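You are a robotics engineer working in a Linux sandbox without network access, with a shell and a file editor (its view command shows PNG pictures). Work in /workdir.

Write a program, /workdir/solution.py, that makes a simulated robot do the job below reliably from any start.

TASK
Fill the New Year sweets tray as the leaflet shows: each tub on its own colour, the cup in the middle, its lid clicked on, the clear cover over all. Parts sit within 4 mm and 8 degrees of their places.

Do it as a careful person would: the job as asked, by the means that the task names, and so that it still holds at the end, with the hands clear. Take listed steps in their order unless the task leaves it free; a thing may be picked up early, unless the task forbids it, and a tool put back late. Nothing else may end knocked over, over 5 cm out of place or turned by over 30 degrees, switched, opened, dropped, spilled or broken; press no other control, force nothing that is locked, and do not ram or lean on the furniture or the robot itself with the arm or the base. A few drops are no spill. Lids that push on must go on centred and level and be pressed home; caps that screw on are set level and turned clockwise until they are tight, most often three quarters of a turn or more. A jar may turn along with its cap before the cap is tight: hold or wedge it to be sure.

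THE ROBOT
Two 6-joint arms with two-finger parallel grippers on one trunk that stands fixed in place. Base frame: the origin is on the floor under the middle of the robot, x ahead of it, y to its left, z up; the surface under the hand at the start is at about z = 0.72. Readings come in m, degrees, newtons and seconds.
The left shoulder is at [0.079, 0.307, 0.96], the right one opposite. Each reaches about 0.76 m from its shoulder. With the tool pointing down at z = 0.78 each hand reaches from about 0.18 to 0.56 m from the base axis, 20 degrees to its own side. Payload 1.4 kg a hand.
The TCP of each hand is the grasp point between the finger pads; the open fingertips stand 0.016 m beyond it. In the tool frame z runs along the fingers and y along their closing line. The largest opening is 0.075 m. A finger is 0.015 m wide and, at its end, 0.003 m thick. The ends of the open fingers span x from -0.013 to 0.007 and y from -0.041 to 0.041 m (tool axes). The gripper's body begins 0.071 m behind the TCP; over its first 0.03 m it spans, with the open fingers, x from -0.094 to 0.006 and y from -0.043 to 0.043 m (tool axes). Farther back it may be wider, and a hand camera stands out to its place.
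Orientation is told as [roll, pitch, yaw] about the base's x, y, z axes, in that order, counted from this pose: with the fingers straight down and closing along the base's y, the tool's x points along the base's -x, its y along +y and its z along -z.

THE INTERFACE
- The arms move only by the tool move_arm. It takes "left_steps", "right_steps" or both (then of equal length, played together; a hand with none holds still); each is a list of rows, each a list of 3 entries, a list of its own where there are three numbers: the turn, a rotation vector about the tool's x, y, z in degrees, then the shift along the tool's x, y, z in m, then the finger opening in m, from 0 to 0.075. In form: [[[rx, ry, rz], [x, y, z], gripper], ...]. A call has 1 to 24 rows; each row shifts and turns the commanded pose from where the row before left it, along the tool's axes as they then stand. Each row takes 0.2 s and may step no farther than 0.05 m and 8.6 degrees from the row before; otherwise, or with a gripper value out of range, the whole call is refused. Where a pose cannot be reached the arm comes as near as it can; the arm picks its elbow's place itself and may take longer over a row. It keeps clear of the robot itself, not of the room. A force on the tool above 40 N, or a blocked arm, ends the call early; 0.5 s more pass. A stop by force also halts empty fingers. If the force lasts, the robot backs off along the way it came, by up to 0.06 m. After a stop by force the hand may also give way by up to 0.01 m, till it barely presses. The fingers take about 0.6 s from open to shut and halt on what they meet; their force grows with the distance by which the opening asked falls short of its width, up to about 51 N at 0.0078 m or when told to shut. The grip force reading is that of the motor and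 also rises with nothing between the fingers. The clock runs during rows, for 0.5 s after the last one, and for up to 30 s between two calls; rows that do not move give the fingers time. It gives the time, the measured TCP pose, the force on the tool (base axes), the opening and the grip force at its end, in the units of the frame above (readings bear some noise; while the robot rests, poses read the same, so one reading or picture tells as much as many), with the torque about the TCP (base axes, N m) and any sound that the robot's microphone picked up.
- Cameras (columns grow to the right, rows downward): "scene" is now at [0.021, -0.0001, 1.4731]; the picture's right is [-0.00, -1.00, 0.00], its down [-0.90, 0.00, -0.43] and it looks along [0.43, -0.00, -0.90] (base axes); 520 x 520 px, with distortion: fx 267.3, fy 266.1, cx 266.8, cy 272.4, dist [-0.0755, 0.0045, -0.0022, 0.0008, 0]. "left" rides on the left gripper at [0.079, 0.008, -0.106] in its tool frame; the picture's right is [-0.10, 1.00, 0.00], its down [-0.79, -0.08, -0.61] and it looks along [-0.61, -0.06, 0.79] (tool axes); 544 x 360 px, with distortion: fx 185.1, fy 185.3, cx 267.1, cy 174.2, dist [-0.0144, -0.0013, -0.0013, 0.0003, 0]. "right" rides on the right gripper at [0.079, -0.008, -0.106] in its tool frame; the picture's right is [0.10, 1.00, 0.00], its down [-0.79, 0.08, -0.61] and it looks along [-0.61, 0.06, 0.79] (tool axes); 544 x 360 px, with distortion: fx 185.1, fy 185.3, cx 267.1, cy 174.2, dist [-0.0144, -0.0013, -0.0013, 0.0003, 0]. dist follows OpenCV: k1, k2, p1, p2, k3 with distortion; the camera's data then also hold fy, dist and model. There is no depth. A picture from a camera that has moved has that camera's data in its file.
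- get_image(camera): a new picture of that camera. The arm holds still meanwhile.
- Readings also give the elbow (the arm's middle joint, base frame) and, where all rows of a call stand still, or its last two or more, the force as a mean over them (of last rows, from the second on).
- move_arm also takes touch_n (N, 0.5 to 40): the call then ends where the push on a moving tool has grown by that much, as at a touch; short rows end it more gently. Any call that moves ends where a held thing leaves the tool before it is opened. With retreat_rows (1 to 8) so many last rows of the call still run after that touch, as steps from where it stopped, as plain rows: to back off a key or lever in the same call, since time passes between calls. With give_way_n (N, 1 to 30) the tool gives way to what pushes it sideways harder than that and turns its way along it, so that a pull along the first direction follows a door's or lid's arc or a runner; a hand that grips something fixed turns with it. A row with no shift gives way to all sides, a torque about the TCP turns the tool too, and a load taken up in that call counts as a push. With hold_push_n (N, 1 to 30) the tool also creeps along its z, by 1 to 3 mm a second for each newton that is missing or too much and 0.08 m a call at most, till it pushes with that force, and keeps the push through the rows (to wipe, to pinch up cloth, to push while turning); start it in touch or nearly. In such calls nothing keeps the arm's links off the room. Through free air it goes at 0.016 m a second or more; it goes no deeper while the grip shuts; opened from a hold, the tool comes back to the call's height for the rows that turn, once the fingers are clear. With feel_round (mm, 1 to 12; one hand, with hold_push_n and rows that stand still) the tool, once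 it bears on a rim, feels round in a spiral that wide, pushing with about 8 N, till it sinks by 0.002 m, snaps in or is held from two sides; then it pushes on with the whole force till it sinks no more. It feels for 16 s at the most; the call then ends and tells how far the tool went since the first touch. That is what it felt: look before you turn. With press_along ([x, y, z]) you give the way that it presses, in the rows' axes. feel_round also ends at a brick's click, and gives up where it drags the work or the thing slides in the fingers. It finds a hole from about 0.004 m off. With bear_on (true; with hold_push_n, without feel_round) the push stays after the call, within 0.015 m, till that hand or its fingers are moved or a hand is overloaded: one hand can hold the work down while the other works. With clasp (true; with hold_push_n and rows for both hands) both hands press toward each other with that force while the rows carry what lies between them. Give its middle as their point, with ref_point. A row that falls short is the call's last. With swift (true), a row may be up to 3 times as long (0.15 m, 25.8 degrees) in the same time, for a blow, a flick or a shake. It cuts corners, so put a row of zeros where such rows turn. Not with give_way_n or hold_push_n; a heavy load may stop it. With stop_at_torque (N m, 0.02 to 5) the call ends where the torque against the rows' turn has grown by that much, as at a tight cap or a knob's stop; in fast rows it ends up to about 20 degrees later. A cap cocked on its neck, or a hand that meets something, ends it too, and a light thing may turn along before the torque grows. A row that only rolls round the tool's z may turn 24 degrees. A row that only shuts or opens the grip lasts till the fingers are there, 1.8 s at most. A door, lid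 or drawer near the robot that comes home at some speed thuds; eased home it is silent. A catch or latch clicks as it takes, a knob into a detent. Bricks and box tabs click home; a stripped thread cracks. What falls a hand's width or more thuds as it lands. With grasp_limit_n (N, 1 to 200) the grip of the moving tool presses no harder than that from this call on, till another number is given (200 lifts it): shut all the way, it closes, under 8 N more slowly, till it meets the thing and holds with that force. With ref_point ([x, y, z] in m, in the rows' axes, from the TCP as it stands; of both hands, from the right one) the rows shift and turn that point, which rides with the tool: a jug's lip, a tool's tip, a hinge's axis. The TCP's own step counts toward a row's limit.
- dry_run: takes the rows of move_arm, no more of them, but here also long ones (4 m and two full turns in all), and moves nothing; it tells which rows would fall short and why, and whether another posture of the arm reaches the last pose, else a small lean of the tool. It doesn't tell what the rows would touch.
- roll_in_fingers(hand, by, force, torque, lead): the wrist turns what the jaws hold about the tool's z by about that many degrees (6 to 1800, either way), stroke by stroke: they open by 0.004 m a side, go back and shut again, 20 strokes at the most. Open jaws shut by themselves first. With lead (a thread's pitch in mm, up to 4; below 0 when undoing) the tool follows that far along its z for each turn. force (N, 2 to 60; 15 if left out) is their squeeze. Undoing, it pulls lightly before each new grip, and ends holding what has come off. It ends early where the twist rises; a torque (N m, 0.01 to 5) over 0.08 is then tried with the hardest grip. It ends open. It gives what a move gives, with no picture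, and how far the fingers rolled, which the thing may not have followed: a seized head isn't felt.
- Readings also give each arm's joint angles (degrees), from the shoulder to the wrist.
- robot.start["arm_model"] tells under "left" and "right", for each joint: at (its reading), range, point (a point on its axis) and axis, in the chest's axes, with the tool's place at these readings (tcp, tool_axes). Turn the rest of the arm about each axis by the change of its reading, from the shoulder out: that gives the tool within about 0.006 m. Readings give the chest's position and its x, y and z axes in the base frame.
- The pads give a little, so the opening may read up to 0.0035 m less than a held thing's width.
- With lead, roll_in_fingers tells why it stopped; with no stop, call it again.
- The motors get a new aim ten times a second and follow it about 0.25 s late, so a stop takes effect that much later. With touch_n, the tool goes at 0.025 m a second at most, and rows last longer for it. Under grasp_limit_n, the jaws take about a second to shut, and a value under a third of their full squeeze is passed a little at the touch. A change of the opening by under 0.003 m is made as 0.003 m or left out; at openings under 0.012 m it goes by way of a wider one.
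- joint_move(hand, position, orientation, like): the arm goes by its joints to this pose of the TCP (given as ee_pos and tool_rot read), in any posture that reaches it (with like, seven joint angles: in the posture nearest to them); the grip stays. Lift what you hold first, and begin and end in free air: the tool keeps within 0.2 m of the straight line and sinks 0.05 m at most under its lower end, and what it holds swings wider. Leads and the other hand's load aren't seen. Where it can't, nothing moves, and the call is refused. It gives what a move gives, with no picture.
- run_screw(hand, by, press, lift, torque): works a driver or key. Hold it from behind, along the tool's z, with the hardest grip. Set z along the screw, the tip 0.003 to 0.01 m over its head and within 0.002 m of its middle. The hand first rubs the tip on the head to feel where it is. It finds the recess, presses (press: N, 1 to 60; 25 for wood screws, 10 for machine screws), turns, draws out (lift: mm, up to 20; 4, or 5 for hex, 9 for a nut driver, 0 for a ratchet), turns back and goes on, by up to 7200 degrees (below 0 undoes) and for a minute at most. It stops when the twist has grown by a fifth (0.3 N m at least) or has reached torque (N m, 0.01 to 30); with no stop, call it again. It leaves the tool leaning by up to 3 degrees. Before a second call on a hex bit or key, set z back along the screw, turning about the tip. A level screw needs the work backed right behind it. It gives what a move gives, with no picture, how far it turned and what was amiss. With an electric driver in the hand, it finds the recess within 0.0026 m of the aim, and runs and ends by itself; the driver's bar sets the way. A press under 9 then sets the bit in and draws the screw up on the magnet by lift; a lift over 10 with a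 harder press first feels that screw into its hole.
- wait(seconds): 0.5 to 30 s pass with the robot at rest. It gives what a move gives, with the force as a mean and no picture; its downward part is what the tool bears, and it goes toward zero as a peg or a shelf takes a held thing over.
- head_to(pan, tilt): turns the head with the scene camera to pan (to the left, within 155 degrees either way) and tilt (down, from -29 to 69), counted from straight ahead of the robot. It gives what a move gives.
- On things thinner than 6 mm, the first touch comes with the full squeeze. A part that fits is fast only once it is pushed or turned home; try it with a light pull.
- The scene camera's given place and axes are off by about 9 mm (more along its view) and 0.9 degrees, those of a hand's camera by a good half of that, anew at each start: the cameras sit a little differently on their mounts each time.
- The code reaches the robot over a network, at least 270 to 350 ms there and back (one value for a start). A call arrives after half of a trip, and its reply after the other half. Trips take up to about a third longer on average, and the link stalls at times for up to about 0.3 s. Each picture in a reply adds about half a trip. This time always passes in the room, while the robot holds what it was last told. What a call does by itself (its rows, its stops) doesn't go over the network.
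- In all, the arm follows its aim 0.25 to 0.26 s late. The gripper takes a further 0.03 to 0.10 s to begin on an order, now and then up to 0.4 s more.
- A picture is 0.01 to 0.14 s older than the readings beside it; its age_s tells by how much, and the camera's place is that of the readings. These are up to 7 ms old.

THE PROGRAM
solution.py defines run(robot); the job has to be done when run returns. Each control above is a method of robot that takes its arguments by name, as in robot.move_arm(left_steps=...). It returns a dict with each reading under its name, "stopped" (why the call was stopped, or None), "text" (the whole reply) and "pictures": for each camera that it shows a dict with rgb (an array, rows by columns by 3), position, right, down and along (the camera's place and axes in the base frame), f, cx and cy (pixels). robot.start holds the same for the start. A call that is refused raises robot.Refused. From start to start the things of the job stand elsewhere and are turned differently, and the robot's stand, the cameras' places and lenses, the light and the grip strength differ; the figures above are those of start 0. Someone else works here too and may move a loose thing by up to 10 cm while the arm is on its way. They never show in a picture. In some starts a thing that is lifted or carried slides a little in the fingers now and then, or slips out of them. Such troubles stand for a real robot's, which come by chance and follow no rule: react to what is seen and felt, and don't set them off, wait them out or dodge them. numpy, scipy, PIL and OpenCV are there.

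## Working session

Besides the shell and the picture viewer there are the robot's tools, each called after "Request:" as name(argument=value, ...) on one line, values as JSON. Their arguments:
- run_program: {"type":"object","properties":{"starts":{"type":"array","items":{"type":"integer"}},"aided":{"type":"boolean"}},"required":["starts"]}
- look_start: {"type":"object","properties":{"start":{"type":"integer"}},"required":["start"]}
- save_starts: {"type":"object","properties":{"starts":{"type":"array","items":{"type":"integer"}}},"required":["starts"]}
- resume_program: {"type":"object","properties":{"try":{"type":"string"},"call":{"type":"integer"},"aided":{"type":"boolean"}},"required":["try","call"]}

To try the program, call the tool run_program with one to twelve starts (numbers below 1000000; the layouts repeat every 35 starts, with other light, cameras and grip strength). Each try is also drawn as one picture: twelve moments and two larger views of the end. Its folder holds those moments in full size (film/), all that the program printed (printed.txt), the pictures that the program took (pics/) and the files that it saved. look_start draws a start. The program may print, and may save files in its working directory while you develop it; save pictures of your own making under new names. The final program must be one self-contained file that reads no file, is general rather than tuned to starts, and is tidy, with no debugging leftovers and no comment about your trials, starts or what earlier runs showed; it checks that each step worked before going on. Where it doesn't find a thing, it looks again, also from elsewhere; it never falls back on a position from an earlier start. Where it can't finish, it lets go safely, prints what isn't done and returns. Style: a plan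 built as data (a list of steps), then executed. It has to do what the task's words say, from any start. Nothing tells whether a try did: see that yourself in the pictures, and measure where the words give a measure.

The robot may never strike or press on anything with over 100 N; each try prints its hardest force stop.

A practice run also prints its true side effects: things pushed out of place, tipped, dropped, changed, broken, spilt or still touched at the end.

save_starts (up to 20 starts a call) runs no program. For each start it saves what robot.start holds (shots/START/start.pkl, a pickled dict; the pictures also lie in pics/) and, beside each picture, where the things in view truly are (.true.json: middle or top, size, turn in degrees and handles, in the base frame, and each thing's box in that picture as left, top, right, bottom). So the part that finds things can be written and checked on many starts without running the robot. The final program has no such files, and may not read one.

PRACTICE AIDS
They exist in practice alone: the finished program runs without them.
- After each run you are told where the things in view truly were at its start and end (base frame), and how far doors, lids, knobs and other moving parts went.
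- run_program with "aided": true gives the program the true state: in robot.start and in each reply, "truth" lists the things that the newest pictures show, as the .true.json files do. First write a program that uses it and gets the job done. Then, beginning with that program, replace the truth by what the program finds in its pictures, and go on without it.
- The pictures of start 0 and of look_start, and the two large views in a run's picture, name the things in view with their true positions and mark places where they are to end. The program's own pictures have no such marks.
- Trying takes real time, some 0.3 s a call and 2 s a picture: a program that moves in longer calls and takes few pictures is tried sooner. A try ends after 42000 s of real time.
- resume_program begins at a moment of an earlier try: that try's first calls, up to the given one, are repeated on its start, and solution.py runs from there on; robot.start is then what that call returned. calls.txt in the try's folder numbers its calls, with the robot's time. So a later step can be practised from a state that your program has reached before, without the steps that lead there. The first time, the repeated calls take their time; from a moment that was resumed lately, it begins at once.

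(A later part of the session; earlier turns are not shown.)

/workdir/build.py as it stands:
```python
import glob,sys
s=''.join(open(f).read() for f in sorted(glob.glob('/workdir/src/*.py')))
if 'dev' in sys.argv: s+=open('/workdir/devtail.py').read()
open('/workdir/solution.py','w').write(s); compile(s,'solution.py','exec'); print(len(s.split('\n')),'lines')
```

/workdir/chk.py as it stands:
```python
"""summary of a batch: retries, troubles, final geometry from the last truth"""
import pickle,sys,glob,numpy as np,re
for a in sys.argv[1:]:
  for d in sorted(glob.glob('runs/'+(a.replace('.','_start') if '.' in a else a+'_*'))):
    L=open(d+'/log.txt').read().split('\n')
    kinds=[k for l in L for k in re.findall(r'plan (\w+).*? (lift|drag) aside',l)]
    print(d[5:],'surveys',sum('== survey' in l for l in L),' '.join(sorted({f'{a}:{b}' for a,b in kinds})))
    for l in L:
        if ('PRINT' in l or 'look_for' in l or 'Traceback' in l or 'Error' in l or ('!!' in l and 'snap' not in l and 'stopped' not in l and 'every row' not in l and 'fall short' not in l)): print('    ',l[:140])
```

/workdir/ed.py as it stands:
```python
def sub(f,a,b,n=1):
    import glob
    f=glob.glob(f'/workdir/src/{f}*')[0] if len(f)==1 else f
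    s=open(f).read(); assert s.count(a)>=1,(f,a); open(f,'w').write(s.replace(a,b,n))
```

```bash
cd /workdir; python - <<'E'
from ed import sub
sub('d','([0.0006] * 3 + [0.25] * 3)','([0.001] * 3 + [0.25] * 3)')
sub('g','if worst > 8:','if worst > 15:')
E
python build.py dev; grep -n "^PLAN" -A8 solution.py; cat src/e_table.py src/f_planner.py
```

```text
1679 lines
1585:PLAN = [("calibrate", "tray"),
1586-        *[("place", tub) for tub in TUBS],
1587-        ("place", "cup"),
1588-        ("place", "lid"),
1589-        ("click", "lid"),
1590-        ("place", "cover")]
1591-PATIENCE = 12
1592-
1593-


# ---------------------------------------------------------------- what is on the table

LAYER, LAYERS = 0.03, 10
SPOT_TINTS = {"green tub": (-0.16, -0.68, 0.04), "pink tub": (0.18, 0.02, 0.47), "orange tub": (0.35, -0.77, 0.08),
              "white tub": (0.04, -0.05, 0.55), "brown tub": (0.45, -0.33, -0.3), "yellow tub": (0.1, -0.63, 0.3)}


class Table:
    """The poses of the things, which of them are in their seats, and the room that other things take."""

    def __init__(self):
        self.poses, self.last = {}, {}  # where the things are, and where they were last
        self.seated, self.rejected = set(), set()  # those in their seats, and those that have to be set anew
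        self.directions = {}
        self.room = np.ones((LAYERS + 1,) + CELLS.shape[:2])

    def parts(self, *skipped):
        return [(SHAPES[name], pose) for name, pose in self.poses.items() if name not in skipped]

    def blockers(self, *skipped):
        return solids_of(self.parts(*skipped))

    def blockers_of(self, name):
        """All that may hide the thing; what a lid or cover is to fit round does not."""
        return self.blockers(name, {"lid": "cup", "cover": "tray"}.get(name))

    def forget(self, name):
        self.poses.pop(name, None)
        self.seated.discard(name)

    def seat(self, name):
        """The pose in which the thing is to end."""
        if name == "lid":
            return self.poses["cup"] @ shift(z=LID_SEAT)
        floor = self.poses["tray"] @ shift(z=TRAY_FLOOR)
        return floor @ turn("z", self.directions[name]) @ shift(SEAT_DISTANCE) if name in TUBS else floor

    def filled_tray(self):
        """The tray and what sits in it as one body, in the tray's frame."""
        into_tray = inverse(self.poses["tray"])
        return Assembly([(SHAPES[name], into_tray @ self.poses[name]) for name in ["tray", *sorted(self.seated)]])

    def put(self, name, pose):
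        """Note a thing's pose; what sits in the tray moves with it."""
        if name == "tray" and name in self.poses:
            motion = pose @ inverse(self.poses[name])
            self.poses.update({rider: motion @ self.poses[rider] for rider in self.seated})
        self.poses[name] = pose
        self.last.update(self.poses)

    def note_if_seated(self, name):
        """Count a thing as seated if it has been seen close enough to its seat; it then stands level there."""
        if name in self.rejected or (name == "lid" and "cup" not in self.seated):
            return
        off = inverse(self.seat(name)) @ self.poses[name]
        height, tilt = {"lid": (0.008, 8), "cover": (0.0035, 2.5)}.get(name, (0.0035, 5))
        if norm(off[:2, 3]) < 0.004 and off[2, 3] < height and tilt_of(off) < tilt and (
                name not in TUBS or abs(yaw_of(off)) < 7):
            self.put(name, self.seat(name) @ upright(off, 0))
            self.seated.add(name)

    def is_at_tray(self, pose):
        return norm(pose[:2, 3] - self.poses["tray"][:2, 3]) < TRAY.radius + 0.015

    def is_on_mat(self, pose):
        return pose[2, 3] < TABLE + 0.009 and tilt_of(pose) < 5 and not self.is_at_tray(pose)

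    def footprints(self, name):
        """The cells on which the thing's middle cannot be, since a known thing stands there."""
        return np.any([norm(CELLS[..., :2] - pose[:2, 3], axis=-1) < 0.55 * (shape.radius + SHAPES[name].radius)
                       for shape, pose in self.parts(name)], 0)

    def read_spots(self, view):
        """Give each tub the compartment that shows its colour, as a spot or as the tub itself."""
        spots, tops = (np.median(view.tints(carried(self.poses["tray"], SPOTS[:, None] + disc(0.007, z))), 1)
                       for z in (0, TUB.height))
        costs = np.array([norm(((tops - THINGS[name][1]) if name in self.seated else (spots - SPOT_TINTS[name]))
                               * [1, 0.8, 0.5], axis=1) for name in TUBS])
        tubs, places = linear_sum_assignment(costs)
        if np.median(costs[tubs, places]) > 0.3:
            raise Trouble("the colours in the tray cannot be told")
        self.directions = {TUBS[tub]: 30.0 + 60 * place for tub, place in zip(tubs, places)}

    def map_clutter(self, view):
        """Layer by layer, the signed distance from all that may stand where the view shows no mat."""
        bare = view.mat[0]
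        known = ~unhidden(view.eye, CELLS, [planes @ inverse(pose) for shape, pose in self.parts()
                                            for planes in shape.planes])
        taken = ndimage.binary_opening(~bare & ~ndimage.binary_dilation(known, iterations=2), iterations=3)
        for layer in range(LAYERS):
            rays = CELLS + layer * LAYER * UP - view.eye
            taken &= ~bare[cell_index(view.eye + rays * (TABLE - view.eye[2]) / rays[..., 2:])]
            self.room[layer] = CELL * (ndimage.distance_transform_edt(~taken) - ndimage.distance_transform_edt(taken))

    def gaps(self, points, skipped, reach):
        """For each set of points, its least distance from the known things, up to reach."""
        gaps = np.full(points.shape[:-1], reach)
        for shape, pose in self.parts(*skipped):
            near = ((np.abs(points[..., :2] - pose[:2, 3]) < shape.radius + reach).all(-1)
                    & (points[..., 2] < pose[2, 3] + shape.height + reach))
            local = carried(inverse(pose), points[near])
            for planes in shape.planes:
                gaps[near] = np.minimum(gaps[near], (local @ planes[:, :3].T + planes[:, 3]).max(-1))
        return gaps.min(-1)

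    def crowding(self, points, skipped=(), margin=0.008):
        """The cost of each set of points: high where it meets a known thing, milder at the body and in the clutter."""
        gaps, to_body = self.gaps(points, skipped, margin), body_gaps(points) - margin
        layers = np.clip((points[..., 2] - TABLE - margin) // LAYER, 0, LAYERS).astype(int)
        room = self.room[(layers, *cell_index(points))].min(-1)
        collides = (gaps < 0) | (to_body < -0.025) | (points[..., 2].min(-1) < TABLE - 0.005)
        return (BLOCKED * collides + 4 * np.clip(1 - gaps / margin, 0, 3) ** 2
                + np.clip((0.012 - to_body) / 0.007, 0, 6) ** 2 + np.clip((margin + 0.01 - room) / 0.004, 0, 25))


# ---------------------------------------------------------------- planning

BLOCKED, DETOUR = 100.0, 7.0  # the costs of a collision and of one more move
LEANS = span(-25, 50, 5)


@dataclass
class Move:
    """Take the thing, as it stands at start, with the tool at pick, and bring it to end."""
    kind: str  # "seat", "lift aside", "drag aside" or "way out"
    name: str
    hand: str
    start: np.ndarray
    pick: np.ndarray
    grip: np.ndarray  # the tool in the frame of the held thing
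    end: np.ndarray  # in the frame of the seat, or of the base for a move aside
    cost: float


@cache
def grips(shape):
    """Tool poses in the thing's frame and their costs."""
    depth = min(shape.height - shape.hold, 0.012)
    flips = [0] if shape.is_round else [0, 180]
    poses = [standing(0, 0, shape.hold, flip) @ fingers_at(lean, depth) for flip in flips for lean in LEANS]
    return np.array(poses), np.tile(((LEANS - 8) / 22) ** 2 + (np.maximum(LEANS - 30, 0) / 8) ** 2, len(flips))


def spins(shape):
    """The turns that leave the thing looking the same."""
    return turn("z", span(0, 345, 15) if shape.is_round else [0.0])


def tipped(angles, height):
    """Tilts across the closing line about a point at that height."""
    return shift(z=height) @ turn("y", angles) @ shift(z=-height)


def tool_costs(table, hand, tools, opening, skipped=()):
    """The cost of coming down to each of these tool poses from above."""
    costs = np.maximum(strain(hand, tools), strain(hand, shift(z=HOVER) @ tools))
    reachable = np.isfinite(costs)
    costs[reachable] += table.crowding(arm_points(hand, tools[reachable], hand_points(opening)), skipped)
    return costs


def loose_opening(shape):
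    """How far the fingers open to let the thing go."""
    return shape.width + (0.005 if shape is CUP else 0.009)


def free_stands(table, name):
    """Poses on the bare mat, well apart from each other and from everything else, to put a thing aside."""
    shape = SHAPES[name]
    places = lattice(span(0.26, 0.5, 0.02), span(-0.3, 0.36, 0.02), [TABLE])
    room = np.minimum(table.gaps(places[:, None] + 0.005 * UP, [name], 0.2), table.room[(0, *cell_index(places))])
    chosen = []
    while room.max() > shape.radius + 0.012 and len(chosen) < 10:
        chosen.append(places[(np.minimum(room, shape.radius + 0.05) - 0.05 * norm(places - [0.36, 0, TABLE], axis=1)
                              ).argmax()])
        room[norm(places - chosen[-1], axis=1) < 0.07] = 0
    yaws = [0.0] if shape.is_round else span(0, 340, 20)
    return np.array([standing(*place, yaw) for place in chosen for yaw in yaws]).reshape(-1, 4, 4)


class Options:
    """One hand's ways to take a thing and to seat it, for each cant of the fingers and each grip.

    Canted fingers reach farther but hold a tub badly, so beyond a slight cant they only drag it.
    """

    def __init__(self, table, arm, name, bungled):
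        self.table, self.arm, self.name, self.shape = table, arm, name, SHAPES[name]
        shape, (level_grips, self.comfort) = self.shape, grips(self.shape)
        cants = np.array([0.0] if shape.is_round else [0, -7, 7, -13, 13, -18, 18, -24, 24])
        is_steep = np.abs(cants) > 7
        self.grips = (shift(z=-0.0015 * is_steep) @ tipped(cants, shape.hold))[:, None] @ level_grips
        self.carry_costs = np.where(is_steep, np.inf, (cants / 5) ** 2)[:, None]
        self.starts = table.poses[name] @ spins(shape)
        self.picks = self.starts[:, None, None] @ self.grips
        self.pick_costs = (tool_costs(table, arm.hand, self.picks, FULL_OPENING, [name]) + self.comfort
                           + (cants[:, None] / 7) ** 2 + 0.01 * angle_between(self.picks, arm.pose)
                           + 2 * norm(self.starts[0, :3, 3] - arm.pose[:3, 3]))
        for pose in bungled:
            self.pick_costs += 3 * (angle_between(self.picks, pose) < 25) * is_near(pose, self.starts[0], 0.06, 360)
        tilts = np.array([0.0] if shape.is_round else [0, -4, 4, -8, 8, -12, 12])
        raised = shift(0.001 * (shape is TUB), 0, shape.width / 2 * np.sin(np.radians(np.abs(tilts))))
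        self.ends = spins(shape) @ raised @ tipped(tilts, 0.006)
        tools = table.seat(name) @ self.ends[:, None, None] @ self.grips
        self.seat_costs = (tool_costs(table, arm.hand, tools, loose_opening(shape), [name])
                           + np.abs(tilts[:, None, None]) / 2)

    def stand_costs(self, stands):
        """For each stand, turn of the thing and grip, the cost of the tool being there."""
        tools = stands[:, None, None] @ spins(self.shape)[:, None] @ self.grips[0]
        return tool_costs(self.table, self.arm.hand, tools, FULL_OPENING, [self.name])

    def best(self, kind, ends, end_costs):
        """The cheapest move to one of these ends, whose costs are given by end, cant and grip."""
        while True:
            totals = self.pick_costs.min(0) + end_costs + (0 if kind == "drag aside" else self.carry_costs)
            end, cant, grip = np.unravel_index(totals.argmin(), totals.shape)
            spin = self.pick_costs[:, cant, grip].argmin()
            if totals.min() >= BLOCKED or not self.arm.refuses(self.picks[spin, cant, grip]):
                return Move(kind, self.name, self.arm.hand, self.starts[spin], self.picks[spin, cant, grip],
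                            self.grips[cant, grip], ends[end], totals.min())
            self.pick_costs[spin, cant, grip] = np.inf


def onward_costs(options, there, limit):
    """For each stand, the cost of seating the thing from it, if that is under the limit, or else of taking it up."""
    return DETOUR + np.min([(costs.min(1) + option.comfort + np.minimum(option.seat_costs[:, 0].min(0), limit)).min(1)
                            for option, costs in zip(options, there)], 0)


def lifts_aside(table, options, name, away_from=None):
    """Each hand's best move to a free stand: to seat the thing from there, or to clear the way to another."""
    stands = free_stands(table, name)
    if away_from is not None:
        stands = stands[norm(stands[:, :3, 3] - away_from[:3, 3], axis=1) > SHAPES[name].radius + 0.17]
    if not len(stands):
        return []
    there = [option.stand_costs(stands) for option in options]
    onward = onward_costs(options, there, np.inf if away_from is None else 10)
    ends = (stands[:, None] @ spins(SHAPES[name])).reshape(-1, 4, 4)
    return [option.best("lift aside", ends, (costs + onward[:, None, None]).reshape(len(ends), 1, -1))
            for option, costs in zip(options, there)]


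def drags_aside(table, options, name):
    """Each hand's best way to draw a tub over the mat to where it can be taken up."""
    steps = lattice(span(-0.12, 0.06, 0.02), span(-0.08, 0.08, 0.02), span(-40, 40, 20))
    dx, dy, yaw = np.multiply.outer(steps.T, span(0.25, 1, 0.25))
    ways = shift(dx, dy) @ table.poses[name] @ turn("z", yaw)
    costs = table.crowding(carried(ways, wedge("", 0, 0.015).points), [name]).max(1)
    costs += 15 * norm(steps[:, :2], axis=1) + (steps[:, 2] / 30) ** 2
    ways, costs = ways[costs < 20], costs[costs < 20]
    if not len(ways):
        return []
    regrip = DETOUR + 3 + min((option.seat_costs[:, 0] + option.comfort).min() for option in options)
    costs += onward_costs(options, [option.stand_costs(ways[:, -1]) for option in options], regrip)
    moves = []
    for option in options:
        handy = option.pick_costs[0] < np.sort(option.pick_costs, None)[20]
        along = np.full((len(ways), *handy.shape), np.inf)
        along[:, handy] = tool_costs(table, option.arm.hand, ways[:, 1::2, None] @ option.grips[handy], FULL_OPENING,
                                     [name]).mean(1)
        moves.append(option.best("drag aside", ways[:, -1], along / 2 + costs[:, None, None]))
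    return moves


def cheapest(moves):
    return min(moves, key=lambda move: move.cost)


def next_move(table, arms, name, bungled):
    """The move that brings the thing to its seat, or on its way, or clears a neighbour out of the way."""
    options = [Options(table, arm, name, bungled) for arm in arms]
    move = cheapest([option.best("seat", option.ends, option.seat_costs) for option in options])
    if move.cost > DETOUR + 3:
        move = cheapest([move] + lifts_aside(table, options, name))
    if move.cost > DETOUR + 8 and name in TUBS and table.is_on_mat(table.poses[name]):
        move = cheapest([move] + drags_aside(table, options, name))
    here = table.poses[name]
    apart = {other: norm(pose[:3, 3] - here[:3, 3]) - SHAPES[other].radius for other, pose in table.poses.items()
             if other not in {name, "tray", *table.seated}}
    for other in sorted(apart, key=apart.get):
        if move.cost >= BLOCKED / 2 and apart[other] < 0.1:
            options = [Options(table, arm, other, bungled) for arm in arms]
            move = cheapest([move] + lifts_aside(table, options, other, away_from=here))
    if move.cost >= BLOCKED:
        raise Trouble(f"no hand can bring the {name} to its place")
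    return move


def way_out(table, move, tool):
    """The move that sets a held thing down on the handiest free stand."""
    ends = (free_stands(table, move.name)[:, None] @ spins(SHAPES[move.name])).reshape(-1, 4, 4)
    ends = np.concatenate([ends, move.start[None]])
    tools = ends @ move.grip
    costs = (tool_costs(table, move.hand, tools, FULL_OPENING, [move.name]) + 0.01 * angle_between(tools, tool)
             + 5 * norm(tools[:, :3, 3] - tool[:3, 3], axis=1) + tilt_of(ends))
    return replace(move, kind="way out", end=ends[costs.argmin()])


def press_pose(table, arms):
    """The arm and the pose in which its shut fingertips touch the middle of the lid."""
    top = shift(*table.poses["lid"][:3, 3]) @ shift(z=LID.height)
    tools = top @ spins(LID)[:, None] @ np.array([fingers_at(lean, 0.002) for lean in LEANS])
    costs = np.array([tool_costs(table, arm.hand, tools, 0.0, ["lid"]) + (LEANS / 15) ** 2
                      + 0.01 * angle_between(tools, arm.pose) + 2 * norm(top[:3, 3] - arm.pose[:3, 3])
                      for arm in arms])
    if costs.min() >= BLOCKED:
        raise Trouble("no hand reaches the lid")
    which, spin, lean = np.unravel_index(costs.argmin(), costs.shape)
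    return arms[which], tools[spin, lean]


def attitude(hand, pose):
    """Roll, pitch and yaw of the tool, the yaw counted the way that the wrist has to turn."""
    yaw, pitch, roll = Rotation.from_matrix((pose @ DOWN)[:3, :3]).as_euler("ZYX", degrees=True)
    joints = joint_angles(hand, pose)[0]
    wound = joints[0] - joints[5]
    return np.array([roll, pitch, wound + wrapped(yaw - wound)])


def routes(table, hand, start, end, points):
    """Ways across from above start to above end, the best first: low, straight and with room for these points."""
    first, last = attitude(hand, start), attitude(hand, end)
    count = int(max(norm(end[:3, 3] - start[:3, 3]) / 0.022, norm(last - first) / 6)) + 3
    share = np.linspace(0, 1, count)[:, None]
    roll, pitch, yaw = (first + share * (last - first)).T
    tools = turn("z", yaw) @ turn("y", pitch) @ turn("x", roll) @ DOWN
    inward = unit((shoulder(hand) - (start + end)[:3, 3] / 2) * [1, 1, 0])
    lowest, ways = min(start[2, 3], end[2, 3]), []
    for lift, hump, bow in product((0, 0.012, 0.025, 0.04, 0.06, 0.09, 0.13), (0, 0.05),
                                   (-0.12, -0.07, -0.03, 0, 0.02, 0.05, 0.1)):
        a, b = (np.maximum(pose[:3, 3], [-1, -1, lowest + lift]) for pose in (start, end))
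        way = shift(*(a + share * (b - a) + np.sin(np.pi * share) * (bow * inward + hump * UP)).T) @ tools
        costs = np.minimum(strain(hand, way), 60) / 2 + table.crowding(arm_points(hand, way, points), margin=0.016)
        ways.append((costs.max() / 4 + costs.sum() / 8 + 20 * lift + 12 * hump + 8 * abs(bow), way))
    return [way for _, way in sorted(ways, key=lambda entry: entry[0])]


def viewpoints(table, hand, place, distances):
    """Tool poses from which the hand's camera sees the place, and their costs."""
    yaw, lean, cant, distance = lattice(span(-135, 135, 15), span(-15, 30, 15), (-20, 0, 20), distances).T
    tools = shift(*place) @ turn("z", yaw) @ turn("y", -lean) @ turn("x", cant) @ DOWN @ shift(0.015, 0, -distance)
    points = arm_points(hand, tools, hand_points(FULL_OPENING))
    return tools, strain(hand, tools) + table.crowding(points, margin=0.04)


def lookout(table, arms, place, bungled):
    """The arm and the pose for a look down on the place."""
    choices = []
    for arm in arms:
        tools, costs = viewpoints(table, arm.hand, place, [0.08, 0.12])
        costs += (tilt_of(tools @ DOWN) / 15) ** 2 + 0.01 * angle_between(tools, arm.pose) + 20 * tools[:, 2, 3]
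        costs += sum(3 * (angle_between(tools, pose) < 40) for pose in bungled if norm(pose[:3, 3] - place) < 0.15)
        choices.append((costs.min() + 2 * norm(place - arm.pose[:3, 3]), arm, tools[costs.argmin()]))
    return min(choices, key=lambda choice: choice[0])[1:]


def calibration_poses(table, hand, count=6):
    """Reachable tool poses that look at the tray, as unlike each other as may be."""
    tools, costs = viewpoints(table, hand, table.poses["tray"][:3, 3], [0.125, 0.18])
    tools = tools[costs <= np.sort(costs)[4 * count] + 1]
    joints = joint_angles(hand, tools)[0] * [3, 2, 1, 2, 2, 1]
    chosen = [norm(joints - joints.mean(0), axis=1).argmin()]
    while len(chosen) < count:
        chosen.append(norm(joints[:, None] - joints[chosen], axis=2).min(1).argmax())
    return tools[[chosen[0], *sorted(chosen[1:], key=lambda index: joints[index, 5])]]
```

Request:
run_program(starts=[1008,98], aided=true)

```text
start 1008: the program ran to its end; ended at 824 s after 559 calls; force stops 0; side effects: none; picture: runs/028_start1008/film.png
truly, at the start (base frame, m): lacquer sweets tray middle [0.51, 0.03, 0.729], turned -90.0 degrees; candied kumquat tub middle [0.378, -0.237, 0.737], turned -107.0 degrees; coconut ribbon tub middle [0.438, -0.142, 0.737], turned 179.0 degrees; pumpkin seed tub middle [0.57, -0.128, 0.737], turned 3.0 degrees; candied ginger tub middle [0.618, -0.27, 0.737], turned -175.0 degrees; candied tamarind tub middle [0.337, -0.107, 0.737], turned 97.0 degrees; lotus seed tub middle [0.528, -0.248, 0.737], turned 166.0 degrees; melon seed cup middle [0.326, -0.005, 0.743], turned 152.0 degrees; clear tray cover middle [0.332, 0.276, 0.759], turned 84.0 degrees; gold cup lid middle [0.547, 0.304, 0.725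], turned -106.0 degrees; blue phin cup middle [0.49, -0.38, 0.75], turned -90.0 degrees; small coffee glass middle [0.437, -0.46, 0.759], turned -90.0 degrees; small coffee glass middle [0.525, -0.465, 0.759], turned -90.0 degrees; gold phin lid middle [0.595, -0.38, 0.737], turned -90.0 degrees; small coffee glass middle [0.613, -0.47, 0.759], turned -90.0 degrees
truly, at the end (base frame, m): lacquer sweets tray middle [0.511, 0.03, 0.729], turned -90.0 degrees; candied kumquat tub middle [0.51, -0.031, 0.744], turned -90.0 degrees; coconut ribbon tub middle [0.562, 0.0, 0.744], turned -30.0 degrees; pumpkin seed tub middle [0.563, 0.059, 0.744], turned 30.0 degrees; candied ginger tub middle [0.51, 0.09, 0.744], turned 90.0 degrees; candied tamarind tub middle [0.458, 0.06, 0.744], turned 150.0 degrees; lotus seed tub middle [0.46, 0.0, 0.744], turned -150.0 degrees; melon seed cup middle [0.512, 0.029, 0.75], turned 11.0 degrees; clear tray cover middle [0.51, 0.028, 0.766], turned -23.0 degrees; gold cup lid middle [0.512, 0.029, 0.773], turned -103.0 degrees; small coffee glass middle [0.437, -0.46, 0.759], turned -90.0 degrees; blue phin cup middle [0.49, -0.38, 0.75], turned -90.0 degrees; small coffee glass middle [0.525, -0.465, 0.759], turned -90.0 degrees; coffee serving board middle [0.465, -0.67, 0.729], turned -90.0 degrees; mailer leaflet middle [0.567, 0.605, 0.853], turned 90.0 degrees

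start 98: the program ran to its end; ended at 849 s after 592 calls; force stops 0; side effects: none; picture: runs/028_start98/film.png
truly, at the start (base frame, m): lacquer sweets tray middle [0.51, 0.03, 0.729], turned -90.0 degrees; candied kumquat tub middle [0.378, -0.237, 0.737], turned -107.0 degrees; coconut ribbon tub middle [0.438, -0.142, 0.737], turned 179.0 degrees; pumpkin seed tub middle [0.57, -0.128, 0.737], turned 3.0 degrees; candied ginger tub middle [0.618, -0.27, 0.737], turned -175.0 degrees; candied tamarind tub middle [0.337, -0.107, 0.737], turned 97.0 degrees; lotus seed tub middle [0.528, -0.248, 0.737], turned 166.0 degrees; melon seed cup middle [0.326, -0.005, 0.743], turned 152.0 degrees; clear tray cover middle [0.332, 0.276, 0.759], turned 84.0 degrees; gold cup lid middle [0.547, 0.304, 0.725], turned -106.0 degrees; blue phin cup middle [0.49, -0.38, 0.75], turned -90.0 degrees; small coffee glass middle [0.437, -0.46, 0.759], turned -90.0 degrees; lantern leaflet middle [0.736, 0.17, 0.853], turned 90.0 degrees
truly, at the end (base frame, m): lacquer sweets tray middle [0.51, 0.03, 0.729], turned -90.0 degrees; candied kumquat tub middle [0.51, -0.03, 0.744], turned -90.0 degrees; coconut ribbon tub middle [0.562, -0.001, 0.744], turned -30.0 degrees; pumpkin seed tub middle [0.562, 0.061, 0.744], turned 30.0 degrees; candied ginger tub middle [0.509, 0.091, 0.744], turned 90.0 degrees; candied tamarind tub middle [0.458, 0.061, 0.744], turned 150.0 degrees; lotus seed tub middle [0.458, 0.0, 0.744], turned -150.0 degrees; melon seed cup middle [0.51, 0.032, 0.75], turned 30.0 degrees; clear tray cover middle [0.509, 0.029, 0.766], turned -41.0 degrees; gold cup lid middle [0.51, 0.032, 0.773], turned -103.0 degrees; small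 coffee glass middle [0.437, -0.46, 0.759], turned -90.0 degrees; blue phin cup middle [0.49, -0.38, 0.75], turned -90.0 degrees; small coffee glass middle [0.525, -0.465, 0.759], turned -90.0 degrees; coffee serving board middle [0.465, -0.67, 0.729], turned -90.0 degrees; mailer leaflet middle [0.567, 0.605, 0.853], turned 90.0 degrees
```

```bash
cd /workdir; python chk.py 028 2>&1 | tail -8; cat runs/028_start*/printed.txt; python build.py; cp solution.py sol_final2.py; tail -5 solution.py; awk 'length>120' solution.py | wc -l; python -m pyflakes solution.py 2>&1 | head; grep -n "open(\|pickle\|truth" solution.py
```

```text
028_start1008 surveys 15 green:drag pink:lift yellow:drag
028_start98 surveys 15 green:drag pink:lift yellow:drag
1611 lines
            print(f"{' '.join(step)}: {trouble}")
        attempts[step] += 1
    for step in PLAN:
        if not job.is_done(*step):
            print("not done:", *step)
0
python3.13: No module named pyflakes
```

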